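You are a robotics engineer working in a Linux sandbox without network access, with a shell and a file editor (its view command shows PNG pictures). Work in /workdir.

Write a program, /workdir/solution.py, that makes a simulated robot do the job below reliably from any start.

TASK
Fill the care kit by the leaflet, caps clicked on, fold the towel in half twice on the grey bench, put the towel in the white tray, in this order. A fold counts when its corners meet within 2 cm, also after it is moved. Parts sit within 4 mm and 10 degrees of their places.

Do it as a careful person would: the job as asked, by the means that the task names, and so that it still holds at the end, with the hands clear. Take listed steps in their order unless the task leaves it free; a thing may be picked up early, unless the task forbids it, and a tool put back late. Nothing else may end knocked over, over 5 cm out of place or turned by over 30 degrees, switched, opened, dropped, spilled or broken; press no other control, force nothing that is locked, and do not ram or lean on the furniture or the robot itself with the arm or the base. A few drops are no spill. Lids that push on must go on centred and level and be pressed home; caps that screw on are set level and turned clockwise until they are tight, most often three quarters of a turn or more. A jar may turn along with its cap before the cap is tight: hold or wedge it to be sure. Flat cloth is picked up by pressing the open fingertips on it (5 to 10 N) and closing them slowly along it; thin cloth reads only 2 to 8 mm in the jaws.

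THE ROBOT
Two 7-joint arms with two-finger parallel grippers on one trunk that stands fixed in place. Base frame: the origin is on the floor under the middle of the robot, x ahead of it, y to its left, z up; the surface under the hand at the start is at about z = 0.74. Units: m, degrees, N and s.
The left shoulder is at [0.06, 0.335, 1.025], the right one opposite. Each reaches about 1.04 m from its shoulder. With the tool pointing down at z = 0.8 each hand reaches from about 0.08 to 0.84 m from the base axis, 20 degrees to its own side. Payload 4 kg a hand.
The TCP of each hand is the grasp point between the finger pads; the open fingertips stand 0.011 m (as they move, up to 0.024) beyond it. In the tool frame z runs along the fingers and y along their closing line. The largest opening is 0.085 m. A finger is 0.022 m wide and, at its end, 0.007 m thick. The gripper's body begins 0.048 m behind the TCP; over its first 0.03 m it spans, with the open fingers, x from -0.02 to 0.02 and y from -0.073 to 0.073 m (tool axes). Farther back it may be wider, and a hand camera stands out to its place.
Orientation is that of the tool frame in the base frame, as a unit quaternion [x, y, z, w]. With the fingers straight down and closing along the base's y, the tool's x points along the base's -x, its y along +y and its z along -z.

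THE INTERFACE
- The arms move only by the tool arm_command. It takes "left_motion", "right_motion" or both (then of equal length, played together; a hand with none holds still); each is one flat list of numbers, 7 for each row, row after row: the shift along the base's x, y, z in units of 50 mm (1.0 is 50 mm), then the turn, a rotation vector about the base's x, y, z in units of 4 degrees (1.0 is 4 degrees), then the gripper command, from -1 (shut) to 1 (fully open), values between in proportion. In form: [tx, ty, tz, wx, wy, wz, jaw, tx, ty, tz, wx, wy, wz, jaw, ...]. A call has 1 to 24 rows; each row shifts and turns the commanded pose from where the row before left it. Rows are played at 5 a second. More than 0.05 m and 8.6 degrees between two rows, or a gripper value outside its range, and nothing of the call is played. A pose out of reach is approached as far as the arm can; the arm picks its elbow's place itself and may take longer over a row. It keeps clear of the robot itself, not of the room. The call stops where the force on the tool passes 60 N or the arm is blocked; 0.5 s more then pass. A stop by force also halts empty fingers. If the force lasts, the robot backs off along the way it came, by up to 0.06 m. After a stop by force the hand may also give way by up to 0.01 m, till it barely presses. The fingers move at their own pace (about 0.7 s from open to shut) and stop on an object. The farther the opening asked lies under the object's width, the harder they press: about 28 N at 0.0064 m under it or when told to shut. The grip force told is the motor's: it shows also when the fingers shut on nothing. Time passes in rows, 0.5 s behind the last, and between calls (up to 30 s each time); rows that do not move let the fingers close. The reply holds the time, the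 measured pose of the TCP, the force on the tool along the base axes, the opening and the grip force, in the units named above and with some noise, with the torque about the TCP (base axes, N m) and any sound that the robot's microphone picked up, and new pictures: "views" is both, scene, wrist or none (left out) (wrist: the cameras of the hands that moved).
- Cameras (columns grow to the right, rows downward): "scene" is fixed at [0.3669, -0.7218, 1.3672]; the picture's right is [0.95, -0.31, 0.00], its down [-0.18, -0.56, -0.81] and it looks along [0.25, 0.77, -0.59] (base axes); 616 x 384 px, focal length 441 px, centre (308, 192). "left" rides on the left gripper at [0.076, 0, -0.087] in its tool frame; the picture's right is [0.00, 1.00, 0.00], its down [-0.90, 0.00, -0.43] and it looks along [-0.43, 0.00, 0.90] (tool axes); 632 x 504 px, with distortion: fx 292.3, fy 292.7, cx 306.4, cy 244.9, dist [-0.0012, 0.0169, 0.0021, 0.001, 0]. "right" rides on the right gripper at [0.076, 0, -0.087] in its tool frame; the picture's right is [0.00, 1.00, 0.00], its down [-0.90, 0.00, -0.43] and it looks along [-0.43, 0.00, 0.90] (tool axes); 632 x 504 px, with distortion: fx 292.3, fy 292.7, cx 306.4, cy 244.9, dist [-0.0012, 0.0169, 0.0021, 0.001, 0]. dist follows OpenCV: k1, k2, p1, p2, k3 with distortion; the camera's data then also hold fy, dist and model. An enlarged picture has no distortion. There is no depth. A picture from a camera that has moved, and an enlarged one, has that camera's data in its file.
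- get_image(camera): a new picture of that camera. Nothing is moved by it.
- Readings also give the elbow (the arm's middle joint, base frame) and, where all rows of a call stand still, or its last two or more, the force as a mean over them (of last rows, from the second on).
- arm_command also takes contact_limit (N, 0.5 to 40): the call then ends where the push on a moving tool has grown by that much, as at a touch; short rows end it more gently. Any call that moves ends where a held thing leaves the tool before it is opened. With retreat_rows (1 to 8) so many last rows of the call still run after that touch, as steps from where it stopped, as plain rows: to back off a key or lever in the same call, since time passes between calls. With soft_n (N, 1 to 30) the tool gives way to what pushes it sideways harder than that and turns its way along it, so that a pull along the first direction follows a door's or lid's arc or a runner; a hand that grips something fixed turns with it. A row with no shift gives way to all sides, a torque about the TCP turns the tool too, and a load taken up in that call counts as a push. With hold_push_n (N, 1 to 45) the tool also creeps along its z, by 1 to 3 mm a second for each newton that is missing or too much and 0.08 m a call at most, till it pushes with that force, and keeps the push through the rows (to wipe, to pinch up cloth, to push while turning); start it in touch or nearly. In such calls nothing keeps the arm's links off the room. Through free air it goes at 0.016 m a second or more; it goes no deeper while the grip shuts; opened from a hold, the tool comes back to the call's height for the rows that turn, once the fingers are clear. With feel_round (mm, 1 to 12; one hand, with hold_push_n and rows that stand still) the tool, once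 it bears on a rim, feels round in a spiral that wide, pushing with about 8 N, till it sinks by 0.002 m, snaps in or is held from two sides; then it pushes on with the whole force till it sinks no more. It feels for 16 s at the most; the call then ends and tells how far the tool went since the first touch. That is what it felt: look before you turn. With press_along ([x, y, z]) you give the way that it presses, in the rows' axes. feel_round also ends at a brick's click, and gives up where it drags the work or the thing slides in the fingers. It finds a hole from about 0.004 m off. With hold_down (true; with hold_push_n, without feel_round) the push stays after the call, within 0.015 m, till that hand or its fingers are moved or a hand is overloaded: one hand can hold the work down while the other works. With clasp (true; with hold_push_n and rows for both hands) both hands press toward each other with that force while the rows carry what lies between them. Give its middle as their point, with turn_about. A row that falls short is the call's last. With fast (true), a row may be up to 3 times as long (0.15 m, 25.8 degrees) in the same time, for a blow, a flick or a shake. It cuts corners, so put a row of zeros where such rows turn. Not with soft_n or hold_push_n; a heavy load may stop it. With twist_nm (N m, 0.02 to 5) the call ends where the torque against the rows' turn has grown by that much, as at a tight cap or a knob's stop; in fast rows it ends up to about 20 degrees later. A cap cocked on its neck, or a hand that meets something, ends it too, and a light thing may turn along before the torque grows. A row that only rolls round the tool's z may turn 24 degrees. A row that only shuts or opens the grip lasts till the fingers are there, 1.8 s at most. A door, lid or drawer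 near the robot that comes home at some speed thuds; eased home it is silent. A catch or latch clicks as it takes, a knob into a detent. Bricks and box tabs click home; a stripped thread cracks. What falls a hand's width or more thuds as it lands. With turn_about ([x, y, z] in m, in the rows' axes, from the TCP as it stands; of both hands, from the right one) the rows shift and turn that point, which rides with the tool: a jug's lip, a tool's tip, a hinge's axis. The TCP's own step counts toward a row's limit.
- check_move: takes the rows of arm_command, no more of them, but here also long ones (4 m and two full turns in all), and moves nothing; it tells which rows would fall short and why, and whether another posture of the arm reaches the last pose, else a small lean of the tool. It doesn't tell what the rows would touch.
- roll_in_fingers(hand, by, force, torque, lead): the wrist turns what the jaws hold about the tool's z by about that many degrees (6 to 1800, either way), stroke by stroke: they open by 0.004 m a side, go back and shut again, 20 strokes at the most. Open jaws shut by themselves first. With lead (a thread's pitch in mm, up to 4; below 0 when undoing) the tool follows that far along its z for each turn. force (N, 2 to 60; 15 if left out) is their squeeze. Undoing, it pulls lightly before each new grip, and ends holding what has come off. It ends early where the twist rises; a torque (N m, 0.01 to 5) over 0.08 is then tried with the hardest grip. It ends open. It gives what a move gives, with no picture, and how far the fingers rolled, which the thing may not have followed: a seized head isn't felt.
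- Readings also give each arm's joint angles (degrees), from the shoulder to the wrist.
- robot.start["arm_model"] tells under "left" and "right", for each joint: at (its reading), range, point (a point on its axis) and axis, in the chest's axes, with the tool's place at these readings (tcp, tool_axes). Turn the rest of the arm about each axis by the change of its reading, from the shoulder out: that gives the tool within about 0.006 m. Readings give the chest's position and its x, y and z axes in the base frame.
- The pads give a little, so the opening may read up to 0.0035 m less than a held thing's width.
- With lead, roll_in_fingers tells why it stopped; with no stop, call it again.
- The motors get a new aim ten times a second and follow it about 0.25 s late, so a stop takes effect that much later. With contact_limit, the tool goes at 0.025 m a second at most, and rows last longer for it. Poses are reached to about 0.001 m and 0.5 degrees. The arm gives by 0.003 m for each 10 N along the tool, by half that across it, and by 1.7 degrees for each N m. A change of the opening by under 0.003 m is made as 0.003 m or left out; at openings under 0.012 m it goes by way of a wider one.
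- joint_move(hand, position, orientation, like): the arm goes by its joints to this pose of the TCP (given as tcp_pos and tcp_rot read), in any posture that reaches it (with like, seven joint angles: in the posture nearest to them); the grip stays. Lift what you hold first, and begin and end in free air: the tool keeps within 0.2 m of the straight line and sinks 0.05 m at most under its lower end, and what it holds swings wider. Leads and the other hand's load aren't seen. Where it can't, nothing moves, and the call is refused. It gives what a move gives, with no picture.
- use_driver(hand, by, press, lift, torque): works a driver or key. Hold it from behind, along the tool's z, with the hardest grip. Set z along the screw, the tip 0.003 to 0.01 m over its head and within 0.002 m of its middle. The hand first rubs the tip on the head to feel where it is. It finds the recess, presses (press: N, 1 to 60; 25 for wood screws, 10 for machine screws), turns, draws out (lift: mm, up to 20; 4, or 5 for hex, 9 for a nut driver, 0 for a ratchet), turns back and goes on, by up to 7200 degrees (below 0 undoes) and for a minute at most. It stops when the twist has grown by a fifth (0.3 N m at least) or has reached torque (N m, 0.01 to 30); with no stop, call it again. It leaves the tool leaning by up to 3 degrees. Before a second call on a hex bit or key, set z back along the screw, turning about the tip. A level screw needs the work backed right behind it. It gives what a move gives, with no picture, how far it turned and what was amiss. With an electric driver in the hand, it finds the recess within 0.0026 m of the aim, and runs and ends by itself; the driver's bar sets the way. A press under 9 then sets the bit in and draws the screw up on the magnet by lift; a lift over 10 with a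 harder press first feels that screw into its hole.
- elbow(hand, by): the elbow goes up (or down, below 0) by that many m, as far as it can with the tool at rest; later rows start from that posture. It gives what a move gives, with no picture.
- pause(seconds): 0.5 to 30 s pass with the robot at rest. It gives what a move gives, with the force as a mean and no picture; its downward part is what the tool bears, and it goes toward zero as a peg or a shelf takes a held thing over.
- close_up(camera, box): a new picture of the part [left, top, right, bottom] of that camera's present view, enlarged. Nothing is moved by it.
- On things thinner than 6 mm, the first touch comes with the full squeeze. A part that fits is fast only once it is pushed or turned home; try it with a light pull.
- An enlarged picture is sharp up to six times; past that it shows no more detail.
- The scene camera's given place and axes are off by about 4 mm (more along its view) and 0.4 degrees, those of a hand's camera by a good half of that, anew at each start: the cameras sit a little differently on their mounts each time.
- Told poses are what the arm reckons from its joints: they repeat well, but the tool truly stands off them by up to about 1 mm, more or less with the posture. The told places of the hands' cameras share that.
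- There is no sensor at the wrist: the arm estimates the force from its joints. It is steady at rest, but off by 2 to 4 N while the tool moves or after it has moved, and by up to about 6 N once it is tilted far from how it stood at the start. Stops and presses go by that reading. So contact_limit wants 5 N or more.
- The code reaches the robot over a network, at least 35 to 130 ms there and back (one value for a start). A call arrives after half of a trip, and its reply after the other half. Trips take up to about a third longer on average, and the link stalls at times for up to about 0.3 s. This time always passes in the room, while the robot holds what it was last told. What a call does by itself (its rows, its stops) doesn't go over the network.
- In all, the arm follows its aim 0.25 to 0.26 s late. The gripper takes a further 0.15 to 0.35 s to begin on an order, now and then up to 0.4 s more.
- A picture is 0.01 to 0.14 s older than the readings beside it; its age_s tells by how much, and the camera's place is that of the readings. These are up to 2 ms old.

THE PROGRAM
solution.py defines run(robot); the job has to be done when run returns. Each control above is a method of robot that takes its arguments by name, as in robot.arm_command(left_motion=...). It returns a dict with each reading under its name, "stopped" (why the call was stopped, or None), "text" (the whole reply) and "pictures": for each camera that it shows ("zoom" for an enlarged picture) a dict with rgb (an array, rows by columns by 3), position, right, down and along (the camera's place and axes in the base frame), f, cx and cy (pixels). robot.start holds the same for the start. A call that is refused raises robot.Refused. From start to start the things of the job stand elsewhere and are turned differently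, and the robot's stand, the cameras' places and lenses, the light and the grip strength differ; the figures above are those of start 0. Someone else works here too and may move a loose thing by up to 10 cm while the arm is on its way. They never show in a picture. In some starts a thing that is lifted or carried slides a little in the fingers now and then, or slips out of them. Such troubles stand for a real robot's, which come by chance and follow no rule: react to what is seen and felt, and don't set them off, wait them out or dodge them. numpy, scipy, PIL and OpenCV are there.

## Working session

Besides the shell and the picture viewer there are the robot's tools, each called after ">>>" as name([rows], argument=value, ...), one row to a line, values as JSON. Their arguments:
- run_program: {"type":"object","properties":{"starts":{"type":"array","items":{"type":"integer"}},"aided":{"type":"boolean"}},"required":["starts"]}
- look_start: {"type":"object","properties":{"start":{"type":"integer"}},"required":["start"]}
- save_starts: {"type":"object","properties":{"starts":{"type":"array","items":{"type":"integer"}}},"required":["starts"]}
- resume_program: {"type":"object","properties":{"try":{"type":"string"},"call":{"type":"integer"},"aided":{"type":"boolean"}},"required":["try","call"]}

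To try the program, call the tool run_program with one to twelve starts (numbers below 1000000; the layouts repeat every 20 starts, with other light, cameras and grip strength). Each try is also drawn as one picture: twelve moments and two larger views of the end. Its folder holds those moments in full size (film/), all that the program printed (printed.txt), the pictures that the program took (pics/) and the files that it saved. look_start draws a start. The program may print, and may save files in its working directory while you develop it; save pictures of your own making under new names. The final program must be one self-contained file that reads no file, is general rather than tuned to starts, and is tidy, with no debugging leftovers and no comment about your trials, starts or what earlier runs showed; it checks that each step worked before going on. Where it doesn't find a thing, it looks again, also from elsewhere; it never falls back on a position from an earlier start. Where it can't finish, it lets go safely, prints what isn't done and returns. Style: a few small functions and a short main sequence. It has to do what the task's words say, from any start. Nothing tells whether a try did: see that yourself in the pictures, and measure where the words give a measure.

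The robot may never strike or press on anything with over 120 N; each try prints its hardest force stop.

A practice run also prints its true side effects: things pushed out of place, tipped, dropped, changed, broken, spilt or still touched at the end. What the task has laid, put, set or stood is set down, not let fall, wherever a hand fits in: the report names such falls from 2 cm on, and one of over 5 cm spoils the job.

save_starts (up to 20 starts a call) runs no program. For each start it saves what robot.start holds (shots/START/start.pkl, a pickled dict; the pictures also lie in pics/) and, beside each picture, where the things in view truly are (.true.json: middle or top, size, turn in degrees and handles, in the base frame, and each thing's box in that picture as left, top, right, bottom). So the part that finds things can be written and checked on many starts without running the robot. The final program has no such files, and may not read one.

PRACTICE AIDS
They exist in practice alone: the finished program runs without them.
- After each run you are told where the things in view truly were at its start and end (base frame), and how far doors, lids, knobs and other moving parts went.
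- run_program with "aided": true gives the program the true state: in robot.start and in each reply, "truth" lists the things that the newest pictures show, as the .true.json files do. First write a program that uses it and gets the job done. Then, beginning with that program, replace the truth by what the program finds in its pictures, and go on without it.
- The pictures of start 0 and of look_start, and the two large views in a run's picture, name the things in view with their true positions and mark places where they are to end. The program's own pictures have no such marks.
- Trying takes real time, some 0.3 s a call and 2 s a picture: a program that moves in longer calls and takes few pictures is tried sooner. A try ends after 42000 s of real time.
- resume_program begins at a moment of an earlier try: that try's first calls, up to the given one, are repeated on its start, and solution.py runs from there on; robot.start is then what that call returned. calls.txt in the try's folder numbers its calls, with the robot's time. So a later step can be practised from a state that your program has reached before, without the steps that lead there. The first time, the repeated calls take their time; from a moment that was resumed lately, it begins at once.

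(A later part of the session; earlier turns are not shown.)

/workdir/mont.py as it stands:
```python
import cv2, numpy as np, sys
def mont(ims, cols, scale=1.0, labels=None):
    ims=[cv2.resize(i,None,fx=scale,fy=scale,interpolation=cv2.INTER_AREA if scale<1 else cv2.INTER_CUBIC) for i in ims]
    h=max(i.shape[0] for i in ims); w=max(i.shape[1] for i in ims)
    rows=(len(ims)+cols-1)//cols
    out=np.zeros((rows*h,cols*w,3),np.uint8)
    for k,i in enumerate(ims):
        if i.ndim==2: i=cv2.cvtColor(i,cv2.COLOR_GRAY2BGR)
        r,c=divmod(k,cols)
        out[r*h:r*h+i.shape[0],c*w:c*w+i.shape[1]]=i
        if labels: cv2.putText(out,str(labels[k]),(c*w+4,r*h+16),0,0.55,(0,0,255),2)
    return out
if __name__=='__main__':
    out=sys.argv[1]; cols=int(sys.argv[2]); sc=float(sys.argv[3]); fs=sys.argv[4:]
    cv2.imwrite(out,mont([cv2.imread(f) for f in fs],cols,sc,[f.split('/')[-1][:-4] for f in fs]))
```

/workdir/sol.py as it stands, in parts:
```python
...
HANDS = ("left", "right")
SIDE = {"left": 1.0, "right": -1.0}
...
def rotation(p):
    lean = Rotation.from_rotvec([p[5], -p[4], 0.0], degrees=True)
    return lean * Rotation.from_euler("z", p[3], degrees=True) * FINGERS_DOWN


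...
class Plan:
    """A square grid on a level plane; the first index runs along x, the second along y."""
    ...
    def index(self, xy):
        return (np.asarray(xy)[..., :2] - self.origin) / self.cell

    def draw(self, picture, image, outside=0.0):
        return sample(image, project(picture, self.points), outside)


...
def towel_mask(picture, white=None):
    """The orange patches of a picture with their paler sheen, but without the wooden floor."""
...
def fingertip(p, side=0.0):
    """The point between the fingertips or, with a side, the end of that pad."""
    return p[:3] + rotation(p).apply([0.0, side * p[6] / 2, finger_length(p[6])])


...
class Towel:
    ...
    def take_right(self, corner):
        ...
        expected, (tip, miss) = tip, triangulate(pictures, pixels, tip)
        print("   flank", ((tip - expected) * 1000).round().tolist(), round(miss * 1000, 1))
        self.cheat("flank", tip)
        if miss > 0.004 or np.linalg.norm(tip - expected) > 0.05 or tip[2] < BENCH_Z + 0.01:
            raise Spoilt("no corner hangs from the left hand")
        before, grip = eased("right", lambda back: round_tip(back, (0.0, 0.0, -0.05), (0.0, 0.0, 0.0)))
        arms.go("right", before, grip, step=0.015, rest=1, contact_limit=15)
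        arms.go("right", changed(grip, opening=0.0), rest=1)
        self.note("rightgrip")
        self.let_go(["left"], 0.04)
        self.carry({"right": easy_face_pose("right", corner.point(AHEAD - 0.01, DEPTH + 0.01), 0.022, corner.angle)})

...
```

View /workdir/viz/a.png

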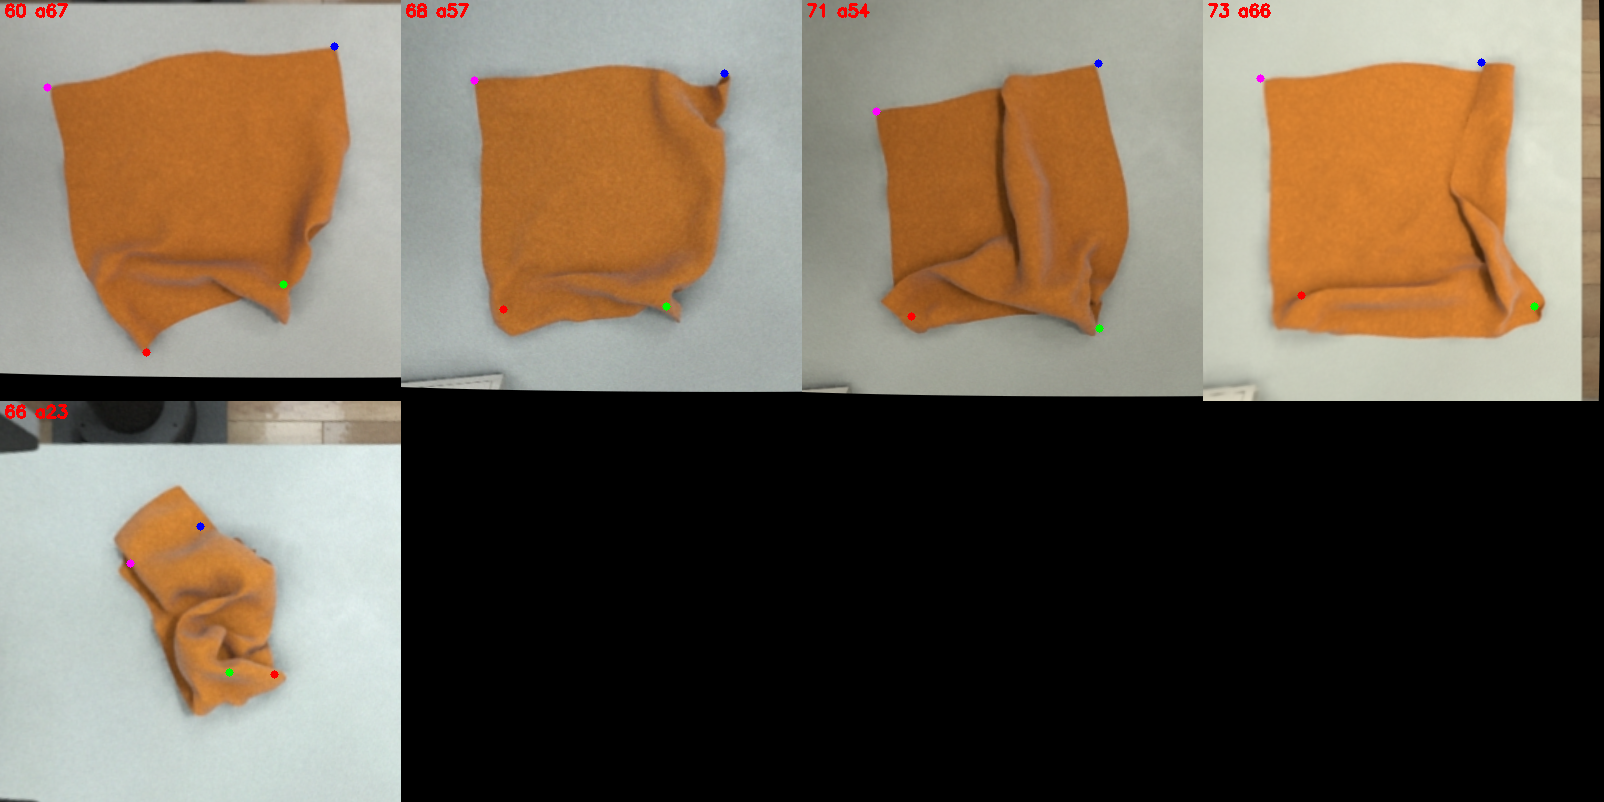

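```bash
cd /workdir && for r in runs/047_start{60,63} runs/045_start{40,41,42,43,53,57,67}; do echo "$r"; awk '/^arc /,/^FOLD1/' $r/log.txt | grep -E 'corner|near err|^ +\[\[' | cut -c1-130 | tr -d '\n' | sed -E 's/\.0//g; s/ +/ /g; s/corner //g' | cut -c1-900; echo; done; python3 z2.py 4 400 '047_60,63,68:drawn:scene' '045_40,57:drawn:scene'
```

```text
runs/047_start60
 [[404, 90, 1], [415, 378, 1], [558, 360, 127], [549, 109, 127]] 0.61 0.867 [([432, 374], 144, 0)] [([450, 108], 31, 0)] near err [[17, -4], [46, 18]] [[411, 90, 1], [408, 379, 1], [486, 371, 95], [497, 111, 94]] 0.57 0.835 [([411, 380], 100, 0.2)] [] near err [[3, 1], [39, 18]] [[414, 92, 1], [399, 381, 1], [430, 377, 50], [462, 108, 50]] 0.54 0.79 [([403, 377], 21, 0)] [] near err [[4, -4], [36, 16]] [[415, 92, 1], [396, 382, 1], [418, 375, 28], [458, 106, 27]] 0.53 0.768 [[415, 92, 2], [395, 382, 1], [417, 380, 10], [454, 97, 4]] 0.54 0.757

runs/047_start63
 [[404, -19, 8], [427, 264, 5], [556, 264, 124], [546, 9, 125]] 0.62 0.865 [] [([399, -12], 14, 0), ([420, -20], 54, 0)] near err [[-24, 10], [-5, 7]] [[397, -19, 8], [430, 263, 5], [459, 261, 93], [446, -1, 93]] 0.51 0.833 [([417, 250], 110, 09)] [([389, -19], 73, 0.45)] near err [[-13, -13], [-8, 0]] [[379, -24, 8], [438, 255, 5], [440, 250, 48], [401, -20, 48]] 0.49 0.789 [] [] near err [[-21, -5], [10, 5]] [[377, -23, 7], [438, 255, 1], [435, 252, 26], [396, -20, 25]] 0.5 0.766 [[378, -23, 8], [440, 255, 1], [427, 258, 17], [395, -29, 1]] 0.51 0.757

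runs/045_start40
 [[413, 93, 11], [411, 378, 1], [541, 373, 144], [545, 114, 146]] 0.51 0.886 [([411, 379], 101, 0.14), ([399, 349], 114, 0)] [([432, 92], 129, 0)] near err [[0, 1], [19, -1]] [[406, 91, 11], [415, 376, 1], [450, 371, 104], [456, 101, 108]] 0.46 0.848 [([416, 377], 80, 04)] [([403, 100], 69, 0.16)] near err [[1, 1], [-3, 9]] [[407, 91, 11], [415, 376, 1], [419, 375, 50], [414, 93, 55]] 0.47 0.796 [([416, 377], 75, 03), ([407, 359], 101, 0)] [([399, 97], 73, 0.31)] near err [[1, 1], [-8, 6]] [[406, 90, 8], [415, 377, 1], [415, 375, 23], [412, 92, 28]] 0.49 0.769 [[405, 89, 1], [416, 382, 1], [404, 377, 4], [405, 86, 2]] 0.52 0.76

runs/045_start41
 [[366, 28, 9], [339, 313, 1], [493, 333, 119], [502, 73, 129]] 0.57 0.869 [([340, 314], 115, 0)] [] near err [[1, 1], [-13, 34]] [[361, 27, 9], [341, 313, 1], [382, 313, 85], [410, 48, 98]] 0.48 0.838 [([342, 313], 75, 01), ([333, 293], 103, 0)] [([353, 24], 75, 0.34)] near err [[1, 0], [-8, -3]] [[361, 27, 9], [341, 313, 1], [349, 312, 40], [368, 36, 50]] 0.47 0.791 [([343, 314], 147, 0)] [([355, 28], 55, 0)] near err [[2, 1], [-6, 1]] [[361, 27, 8], [341, 316, 1], [345, 313, 17], [364, 35, 26]] 0.48 0.768 [[360, 25, 6], [344, 314, 1], [333, 295, 4], [361, 24, 7]] 0.52 0.759

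runs/045_start42
 [[393, -10, 6], [389, 271, 1], [519, 273, 144], [521, 13, 147]] 0.51 0.887 [([375, 235], 139, 0), ([388, 274], 118, 0.1)] [([392, -11], 78, 0.45)] near err [[-1, 3], [-1, -1]] [[385, -11, 6], [394, 270, 1], [430, 268, 104], [436, -5, 109]] 0.49 0.849 [([392, 273], 106, 0.25)] [([383, -13], 76, 0.43)] near err [[-2, 3], [-2, -2]] [[385, -12, 6], [394, 270, 1], [400, 271, 51], [393, -13, 56]] 0.47 0.796 [([387, 254], 98, 01)] [([380, -13], 68, 0.17)] near err [[-7, -16], [-5, -1]] [[385, -12, 7], [393, 271, 1], [395, 271, 24], [389, -14, 28]] 0.49 0.769 [[384, -12, 3], [394, 276, 1], [384, 269, 14], [386, -21, 3]] 0.51 0.76

runs/045_start43
 [[431, -19, 8], [421, 261, 1], [545, 271, 128], [544, 11, 127]] 0.56 0.868 [([414, 259], 132, 01), ([398, 225], 133, 0)] [([440, 2], 8, 0)] near err [[-7, -2], [9, 21]] [[420, -21, 7], [427, 260, 1], [461, 259, 93], [474, -12, 95]] 0.5 0.835 [([421, 260], 118, 04)] [([419, -19], 85, 0.78)] near err [[-6, 0], [-1, 2]] [[418, -22, 7], [427, 259, 1], [432, 259, 48], [428, -21, 50]] 0.47 0.793 [([418, 248], 81, 0.14)] [([416, -18], 54, 01)] near err [[-9, -11], [-2, 4]] [[416, -22, 8], [427, 259, 1], [427, 258, 25], [422, -23, 27]] 0.48 0.771 [[408, -1, 3], [426, 293, 1], [421, 290, 14], [409, 0, 5]] 0.51 0.757

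runs/045_start53
 [[416, -36, 18], [420, 249, 1], [521, 255, 133], [496, -16, 103]] 0.51 0.873 [([408, 231], 114, 0)] [([390, -19], 79, 0.57)] near err [[-12, -18], [-26, 17]] [[397, -40, 18], [432, 243, 1], [461, 240, 100], [440, -34, 69]] 0.48 0.84 [([423, 232], 100, 03)] [] near err [[-9, -11], [19, 4]] [[384, -44, 18], [439, 237, 1], [436, 241, 52], [389, -41, 22]] 0.48 0.792 [([429, 226], 94, 02)] [([391, -44], 46, 0)] near err [[-10, -11], [7, -0]] [[365, -45, 7], [447, 233, 1], [439, 235, 29], [371, -43, 6]] 0.5 0.769 [[365, -45, 6], [449, 234, 1], [424, 235, 8], [371, -45, 6]] 0.52 0.757

runs/045_start57
 [[451, 68, 5], [445, 359, 1], [555, 362, 146], [536, 113, 145]] 0.47 0.886 [([446, 359], 71, 02), ([439, 342], 94, 01)] [] near err [[1, -0], [-46, 25]] [[438, 64, 5], [455, 355, 1], [490, 348, 111], [475, 77, 82]] 0.47 0.851 [([456, 355], 75, 0.15)] [([438, 67], 69, 0.2)] near err [[1, 0], [-0, 3]] [[433, 62, 5], [458, 353, 1], [464, 344, 61], [437, 69, 16]] 0.46 0.801 [([457, 352], 80, 0.37)] [([434, 67], 30, 0)] near err [[-1, -1], [1, 5]] [[431, 61, 1], [458, 352, 1], [462, 344, 32], [423, 68, 1]] 0.5 0.772 [[431, 61, 1], [457, 354, 1], [456, 357, 8], [422, 68, 1]] 0.51 0.758

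runs/045_start67
 [[598, -39, 132], [595, 215, 131], [464, 231, 1], [459, -64, 1]] 0.6 0.872 [([466, 229], 100, 0.75)] [] near err [[2, -2], [-5, 17]] [[503, -46, 100], [506, 217, 98], [466, 230, 1], [457, -65, 1]] 0.54 0.84 [([468, 229], 100, 0.76)] [([464, -66], 27, 0)] near err [[2, -1], [7, -1]] [[464, -52, 55], [472, 223, 52], [466, 230, 1], [457, -65, 1]] 0.51 0.795 [([466, 229], 93, 0.65)] [([459, -66], 45, 0)] near err [[-0, -1], [2, -1]] [[460, -51, 34], [467, 223, 30], [466, 230, 1], [457, -65, 1]] 0.51 0.774 [[454, -64, 10], [455, 224, 4], [465, 231, 1], [457, -65, 1]] 0.51 0.756

12
```

View /workdir/viz/a.png

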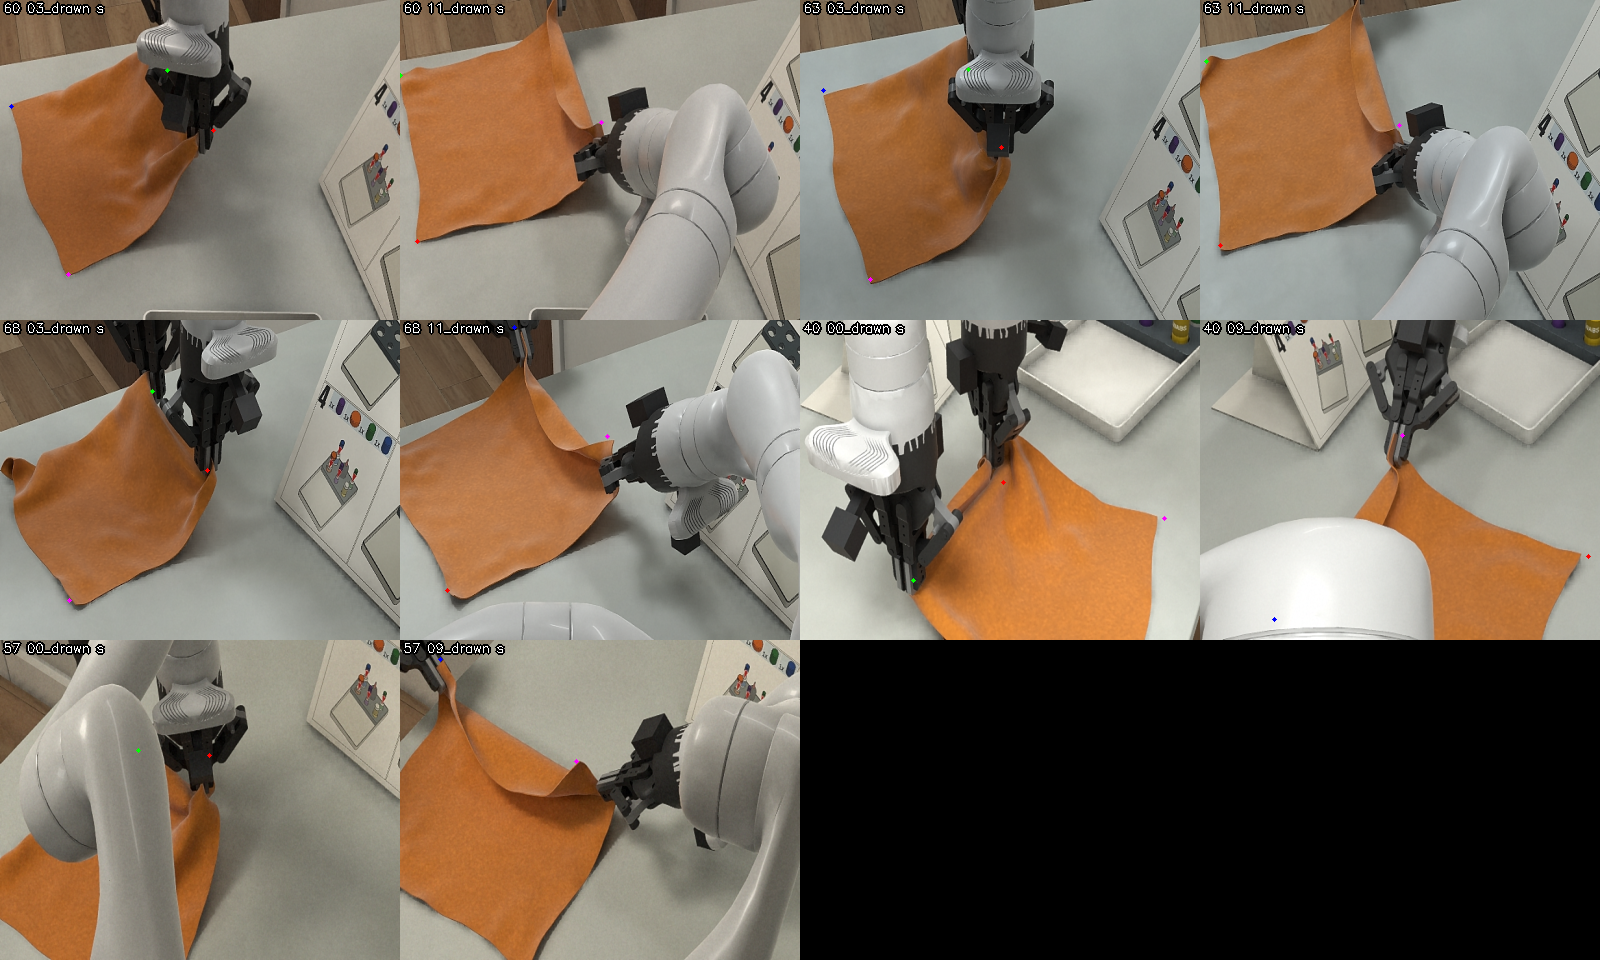

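```bash
cd /workdir && python3 z2.py 6 266 '045_67,43:arc:left,right:w' '047_60,68:arc:left,right:w'
```

```text
24
```

View /workdir/viz/a.png

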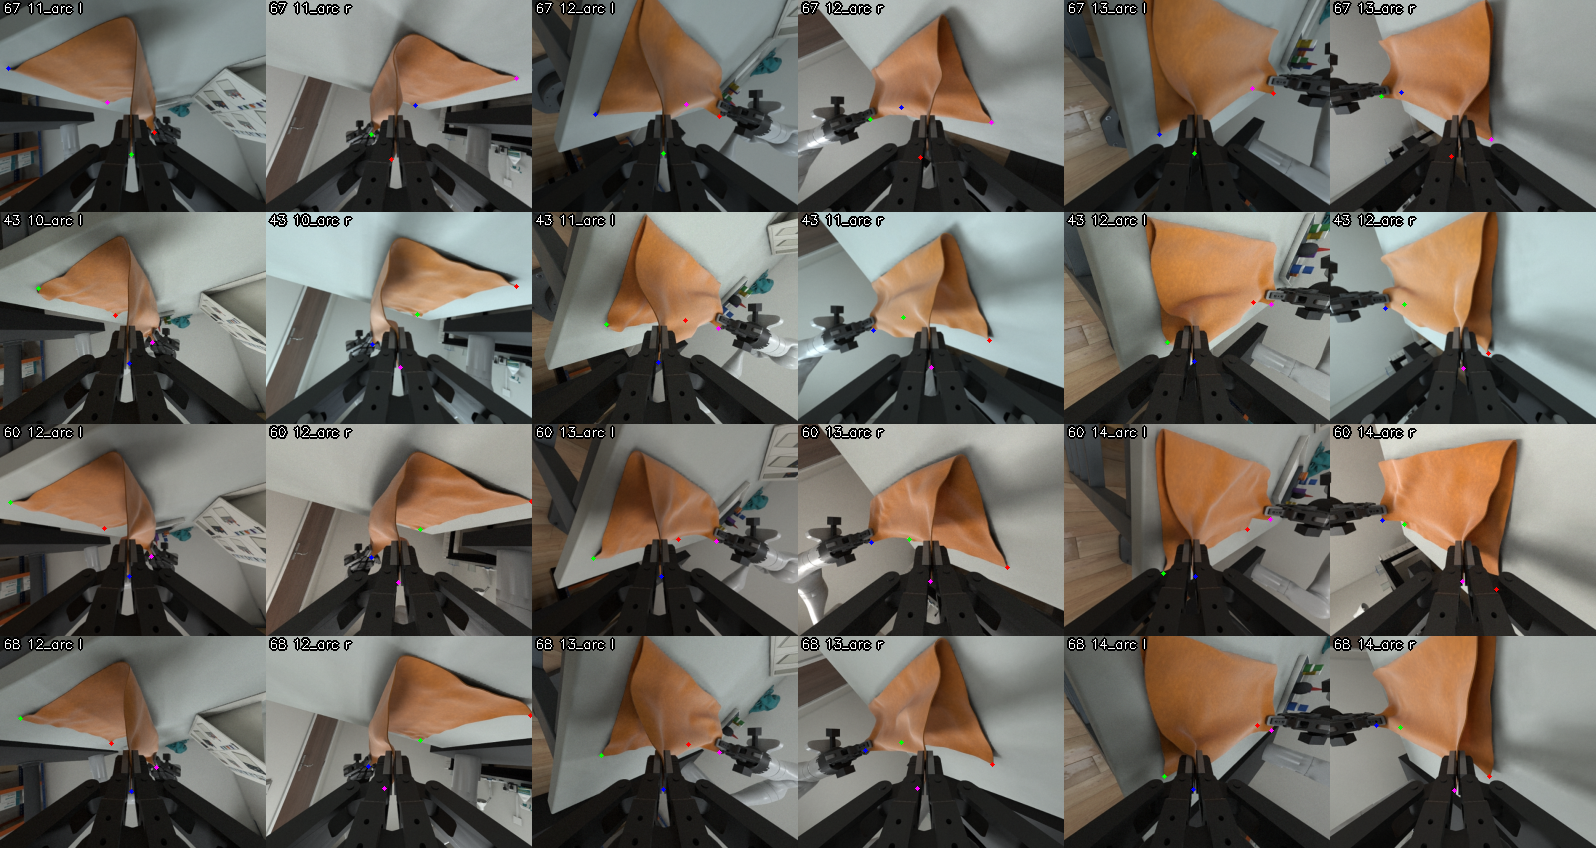

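```bash
cd /workdir && cat > t19.py <<'E'
"""plan views with outline of the bottom corners in arc view k: t19.py k RUN_s,s ..."""
import sys,glob,pickle
from sol import *
from mont import mont
k=int(sys.argv[1]); ims=[];lab=[]
for a in sys.argv[2:]:
    r,ss=a.split('_')
    for s in ss.split(','):
        fs=sorted(glob.glob(f'runs/{r}_start{s}/snap_*_arc.pkl'))
        if len(fs)<=k: continue
        d=pickle.load(open(fs[k],'rb')); c=d['corners']; low=c[np.argsort(c[:,2])[:2]]
        for h in HANDS:
            p=d['wide'][h]; t=low[(low[:,1]*SIDE[h]).argmax()]
            plan=Plan(t[:2]+[0.03,-0.03*SIDE[h]],0.09,0.0007,0.743); im=plan.draw(p,p['rgb'][:,:,::-1].copy()); m=plan.draw(p,towel_mask(p))
            cs,_=cv2.findContours((m>0.5).astype(np.uint8),cv2.RETR_LIST,cv2.CHAIN_APPROX_NONE); cv2.drawContours(im,cs,-1,(0,255,0),1)
            cv2.circle(im,tuple(plan.index(t).astype(int)[::-1].tolist()),3,(255,0,0),-1); ims.append(im); lab.append(f'{s}{h[0]} z{t[2]*1000-740:.0f}')
cv2.imwrite('viz/a.png',mont(ims,6,1,lab))
E
python3 t19.py 1 045_67,43,40,41,42,57 047_60,68,63
```

```text
(no output)
```

View /workdir/viz/a.png

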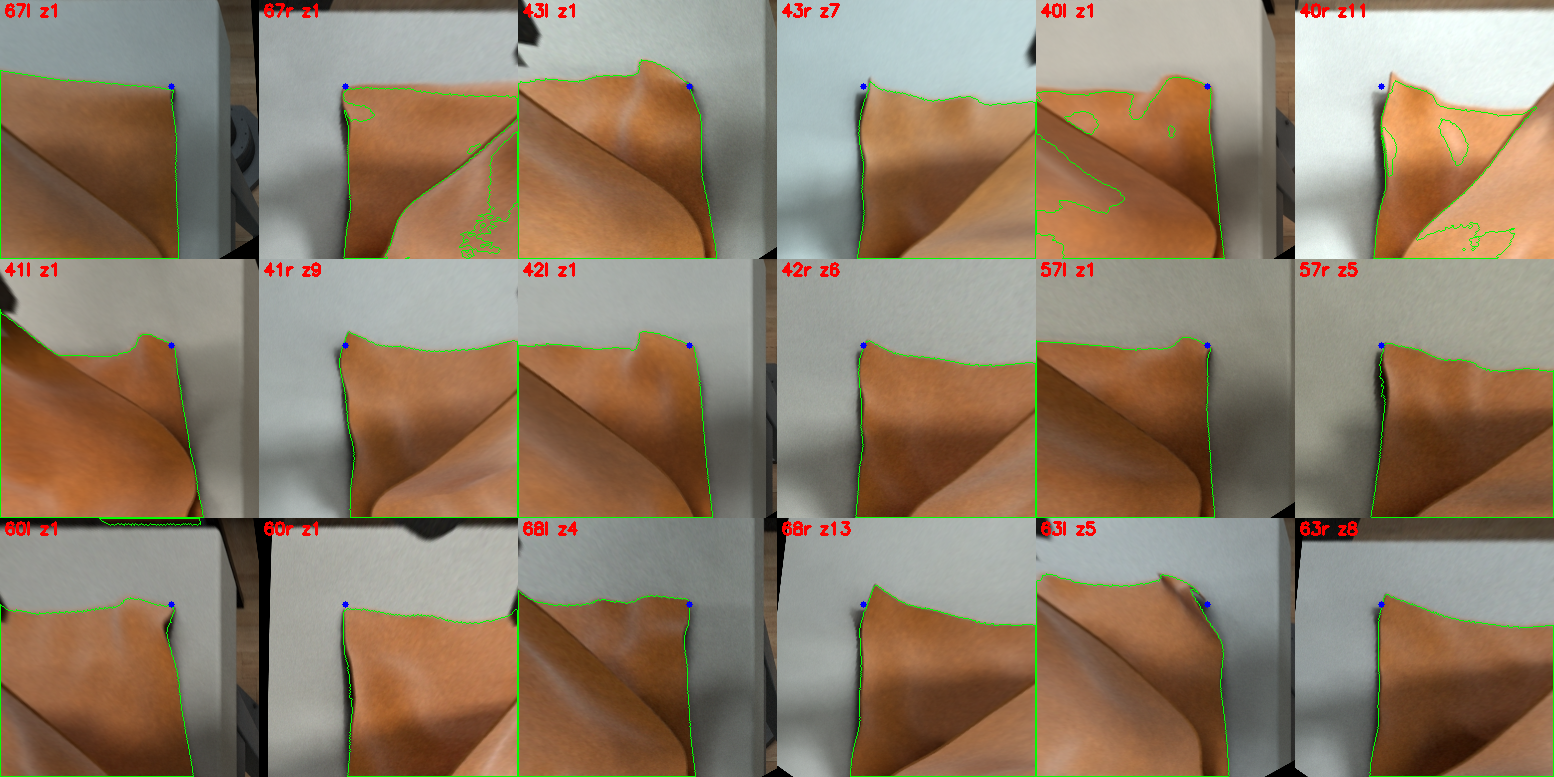

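```bash
cd /workdir && python3 - <<'E'
import glob,pickle,numpy as np
from sol import *
for r in ('045_start67','045_start42','045_start53','047_start63','047_start60'):
    print(r)
    for f in sorted(glob.glob(f'runs/{r}/snap_*.pkl')):
        tag=f.split('_')[-1][:-4]
        d=pickle.load(open(f,'rb')); c=d['corners']*1000
        if tag in('under','arc2','over'):
            p=d['pose']['left']; q=rotation(p).inv().apply(d['corners']-fingertip(p))*1000; q=q[np.linalg.norm(q,axis=1)<75]
            print('  ',tag,'tool',q.round().astype(int).tolist())
        if tag not in('off','over'): continue
        if np.ptp(c[:,:2],axis=0).max()>120: continue
        print('  ',tag,(c-[*c[:,:2].mean(axis=0),740]).round().astype(int).tolist())
E
python3 z2.py 4 400 '045_67,40:under|arc2|over:left' '047_68:under|over:left' '045_67,40:over:scene'
```

```text
045_start67
   under tool [[-23, -26, -20]]
   under tool [[-35, -32, -17], [-23, -36, -21]]
   arc2 tool [[-37, 0, -20], [-19, -11, -26]]
   arc2 tool [[-36, 3, -20], [-21, -10, -26]]
   over tool [[-42, 20, -11], [-36, 4, -19], [-17, -13, -26], [-38, 26, -5]]
   over [[-9, -6, 10], [-3, 1, 26], [16, 10, 42], [-5, -6, 1]]
   off [[-9, 2, 9], [0, -2, 12], [13, -2, 21], [-5, 2, 1]]
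   under tool [[-41, -25, -19], [-44, -21, -9], [-45, -13, 2], [-38, -36, -14]]
045_start42
   under tool [[-27, -21, -13]]
   under tool [[-25, -25, -10], [-41, -10, -14]]
   arc2 tool [[-24, -8, -20], [-41, 14, -10]]
   arc2 tool [[-24, -8, -20], [-33, 22, -10]]
   over tool [[-42, 22, -4], [-26, -7, -19], [-32, 20, -13], [-39, 29, -10]]
   over [[-7, 0, 3], [9, 12, 33], [3, -4, 11], [-4, -10, 3]]
   off [[-6, 3, 3], [10, 9, 22], [-1, -4, 4], [-3, -7, 2]]
   under tool [[-34, -23, -16], [-30, -8, -3], [-39, -21, -15], [-44, -26, -15]]
   off [[-39, -60, 6], [13, 7, 19], [14, 23, 6], [11, 29, 5]]
045_start53
   under tool [[-22, -29, -24]]
   under tool [[-12, -26, -19], [-40, -22, -18]]
   arc2 tool [[-11, 0, -21], [-37, 8, -16]]
   arc2 tool [[-12, -1, -22], [-37, 9, -16]]
   over tool [[-44, 25, -8], [-12, -1, -22], [-36, 11, -18], [-36, 25, -8]]
   over [[-12, -4, 4], [20, 7, 31], [-4, 0, 21], [-4, -4, 4]]
   off [[-12, 0, 4], [20, 4, 15], [-3, -4, 6], [-5, 0, 4]]
   under tool [[-49, -26, -16], [-45, -18, 7], [-53, -25, -10], [-49, -28, -11]]
047_start63
   under tool [[-27, -23, -19]]
   under tool [[-24, -24, -2], [-42, 0, -14]]
   arc2 tool [[-15, -10, -5], [-39, 15, -13]]
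   arc2 tool [[-16, -12, -5], [-40, 13, -13]]
   over tool [[-36, 25, -10], [-19, -12, -8], [-28, 24, -15], [-17, 30, -10]]
   over [[-11, -6, 6], [7, 24, 28], [-3, -8, 10], [8, -10, 2]]
   off [[-8, -1, 1], [3, 12, 20], [-7, -6, 1], [13, -4, 1]]
   under tool [[-44, -36, -22], [-44, -18, -26], [-48, -37, -26], [-50, -34, -3]]
   off [[60, 80, 9], [-29, -19, 22], [-27, -36, 7], [-5, -26, 5]]
047_start60
   under tool [[-27, -27, -18]]
   under tool [[-24, -41, -18], [-13, -5, -17]]
   arc2 tool [[-28, -10, -28], [-12, 1, -17]]
   arc2 tool [[-31, -9, -29], [-13, 0, -17], [-1, 69, 23]]
   over tool [[-40, 22, -2], [-31, -7, -28], [-12, 0, -17], [-2, 17, -1]]
   over [[-19, -4, 1], [-10, 0, 40], [9, 4, 27], [19, 0, 4]]
   off [[-17, 3, 1], [-13, -5, 12], [10, -4, 1], [21, 7, 2]]
   under tool [[-43, -43, -18], [-55, -17, -16], [-54, -35, 6], [-42, -30, 15]]
20
```

View /workdir/viz/a.png

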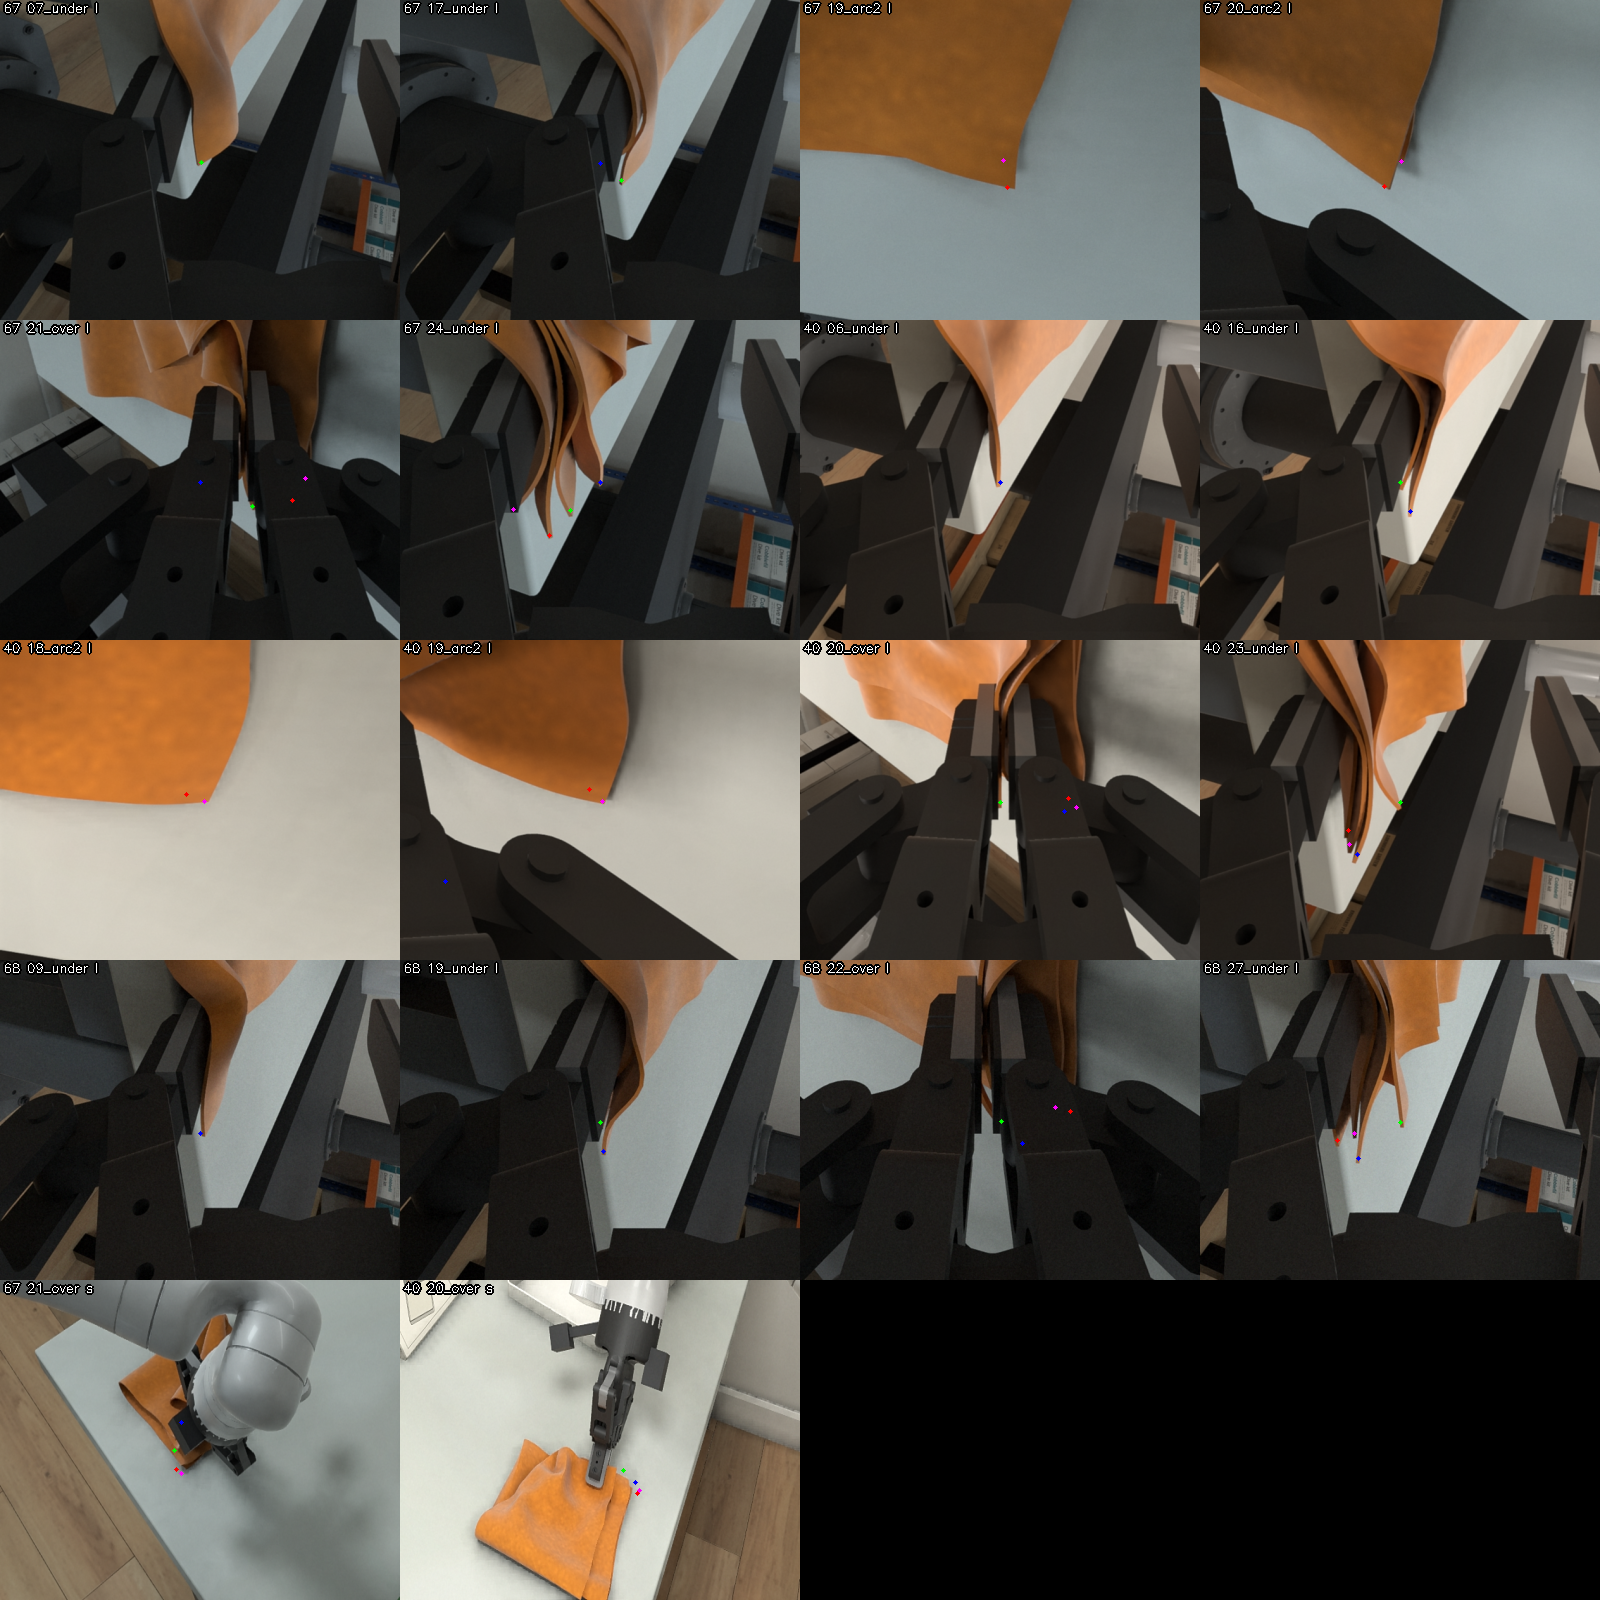

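```bash
cd /workdir && python3 - <<'E'
import glob,pickle,numpy as np
from sol import *
for r in ['045_start%d'%s for s in(40,41,42,43,53,57,67)]+['047_start%d'%s for s in(60,63,68)]:
    out={h:[] for h in HANDS}; on=False
    for f in sorted(glob.glob(f'runs/{r}/snap_*.pkl')):
        tag=f.split('_')[-1][:-4]
        if tag=='rightgrip': on=True
        if tag=='off': on=False
        if not on or tag not in('rightgrip','under','drawn','arc','landed'): continue
        d=pickle.load(open(f,'rb'))
        for h in HANDS:
            p=d['pose'][h]; q=rotation(p).inv().apply(d['corners']-fingertip(p))*1000; q=q[np.linalg.norm(q,axis=1).argmin()]
            if tag!='landed' and np.linalg.norm(q)<70: out[h].append(tag[0]+str(q.round().astype(int).tolist()).replace(' ',''))
    print(r,'L',*out['left'][1:4],'| R',*out['right'][:5])
E
```

```text
045_start40 L d[-24,-3,-15] a[-25,-3,-16] a[-25,-2,-16] | R r[-28,1,-22] u[-28,0,-23] d[-24,1,-23] a[-25,1,-24] a[-25,2,-24]
045_start41 L d[-20,0,-7] a[-22,0,-6] a[-21,2,-5] | R r[-28,2,-23] u[-29,3,-23] d[-26,-6,-23] a[-26,-7,-21] a[-26,-6,-20]
045_start42 L d[-25,-4,-16] a[-25,-2,-16] a[-24,-2,-17] | R r[-29,0,-23] u[-28,-1,-22] d[-23,1,-24] a[-25,1,-23] a[-24,1,-25]
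045_start43 L d[-24,-1,-20] a[-25,1,-19] a[-25,-2,-19] | R r[-28,4,-22] u[-29,1,-22] d[-24,2,-23] a[-25,2,-23] a[-25,1,-23]
045_start53 L d[-23,1,-27] a[-22,0,-27] a[-21,0,-28] | R r[-46,4,9] u[-16,25,-2] d[-18,29,0] a[-19,29,0] a[-36,19,6]
045_start57 L d[-24,6,-22] a[-24,8,-21] a[-25,4,-23] | R r[-44,8,11] u[-34,3,-10] d[-42,7,0] a[-43,5,-4] a[-37,21,3]
045_start67 L d[-20,0,-26] a[-20,-1,-26] a[-19,0,-26] | R r[-27,-8,-21] u[-30,-4,-21] d[-32,-3,-21] a[-33,-3,-22] a[-30,-6,-22]
047_start60 L d[-25,3,-18] a[-25,2,-20] a[-26,2,-19] | R r[-28,1,-21] u[-26,3,-22] d[-24,2,-22] a[-25,1,-21] a[-24,1,-22]
047_start63 L d[-21,-1,-21] a[-21,-1,-21] a[-21,0,-21] | R r[-27,2,-21] u[-26,4,-20] d[-25,3,-19] a[-24,4,-20] a[-25,1,-20]
047_start68 L d[-14,0,-31] a[-14,-1,-32] a[-13,0,-32] | R r[-27,-6,-20] u[-28,1,-19] d[-23,-9,-19] a[-24,-8,-19] a[-23,-7,-20]
```

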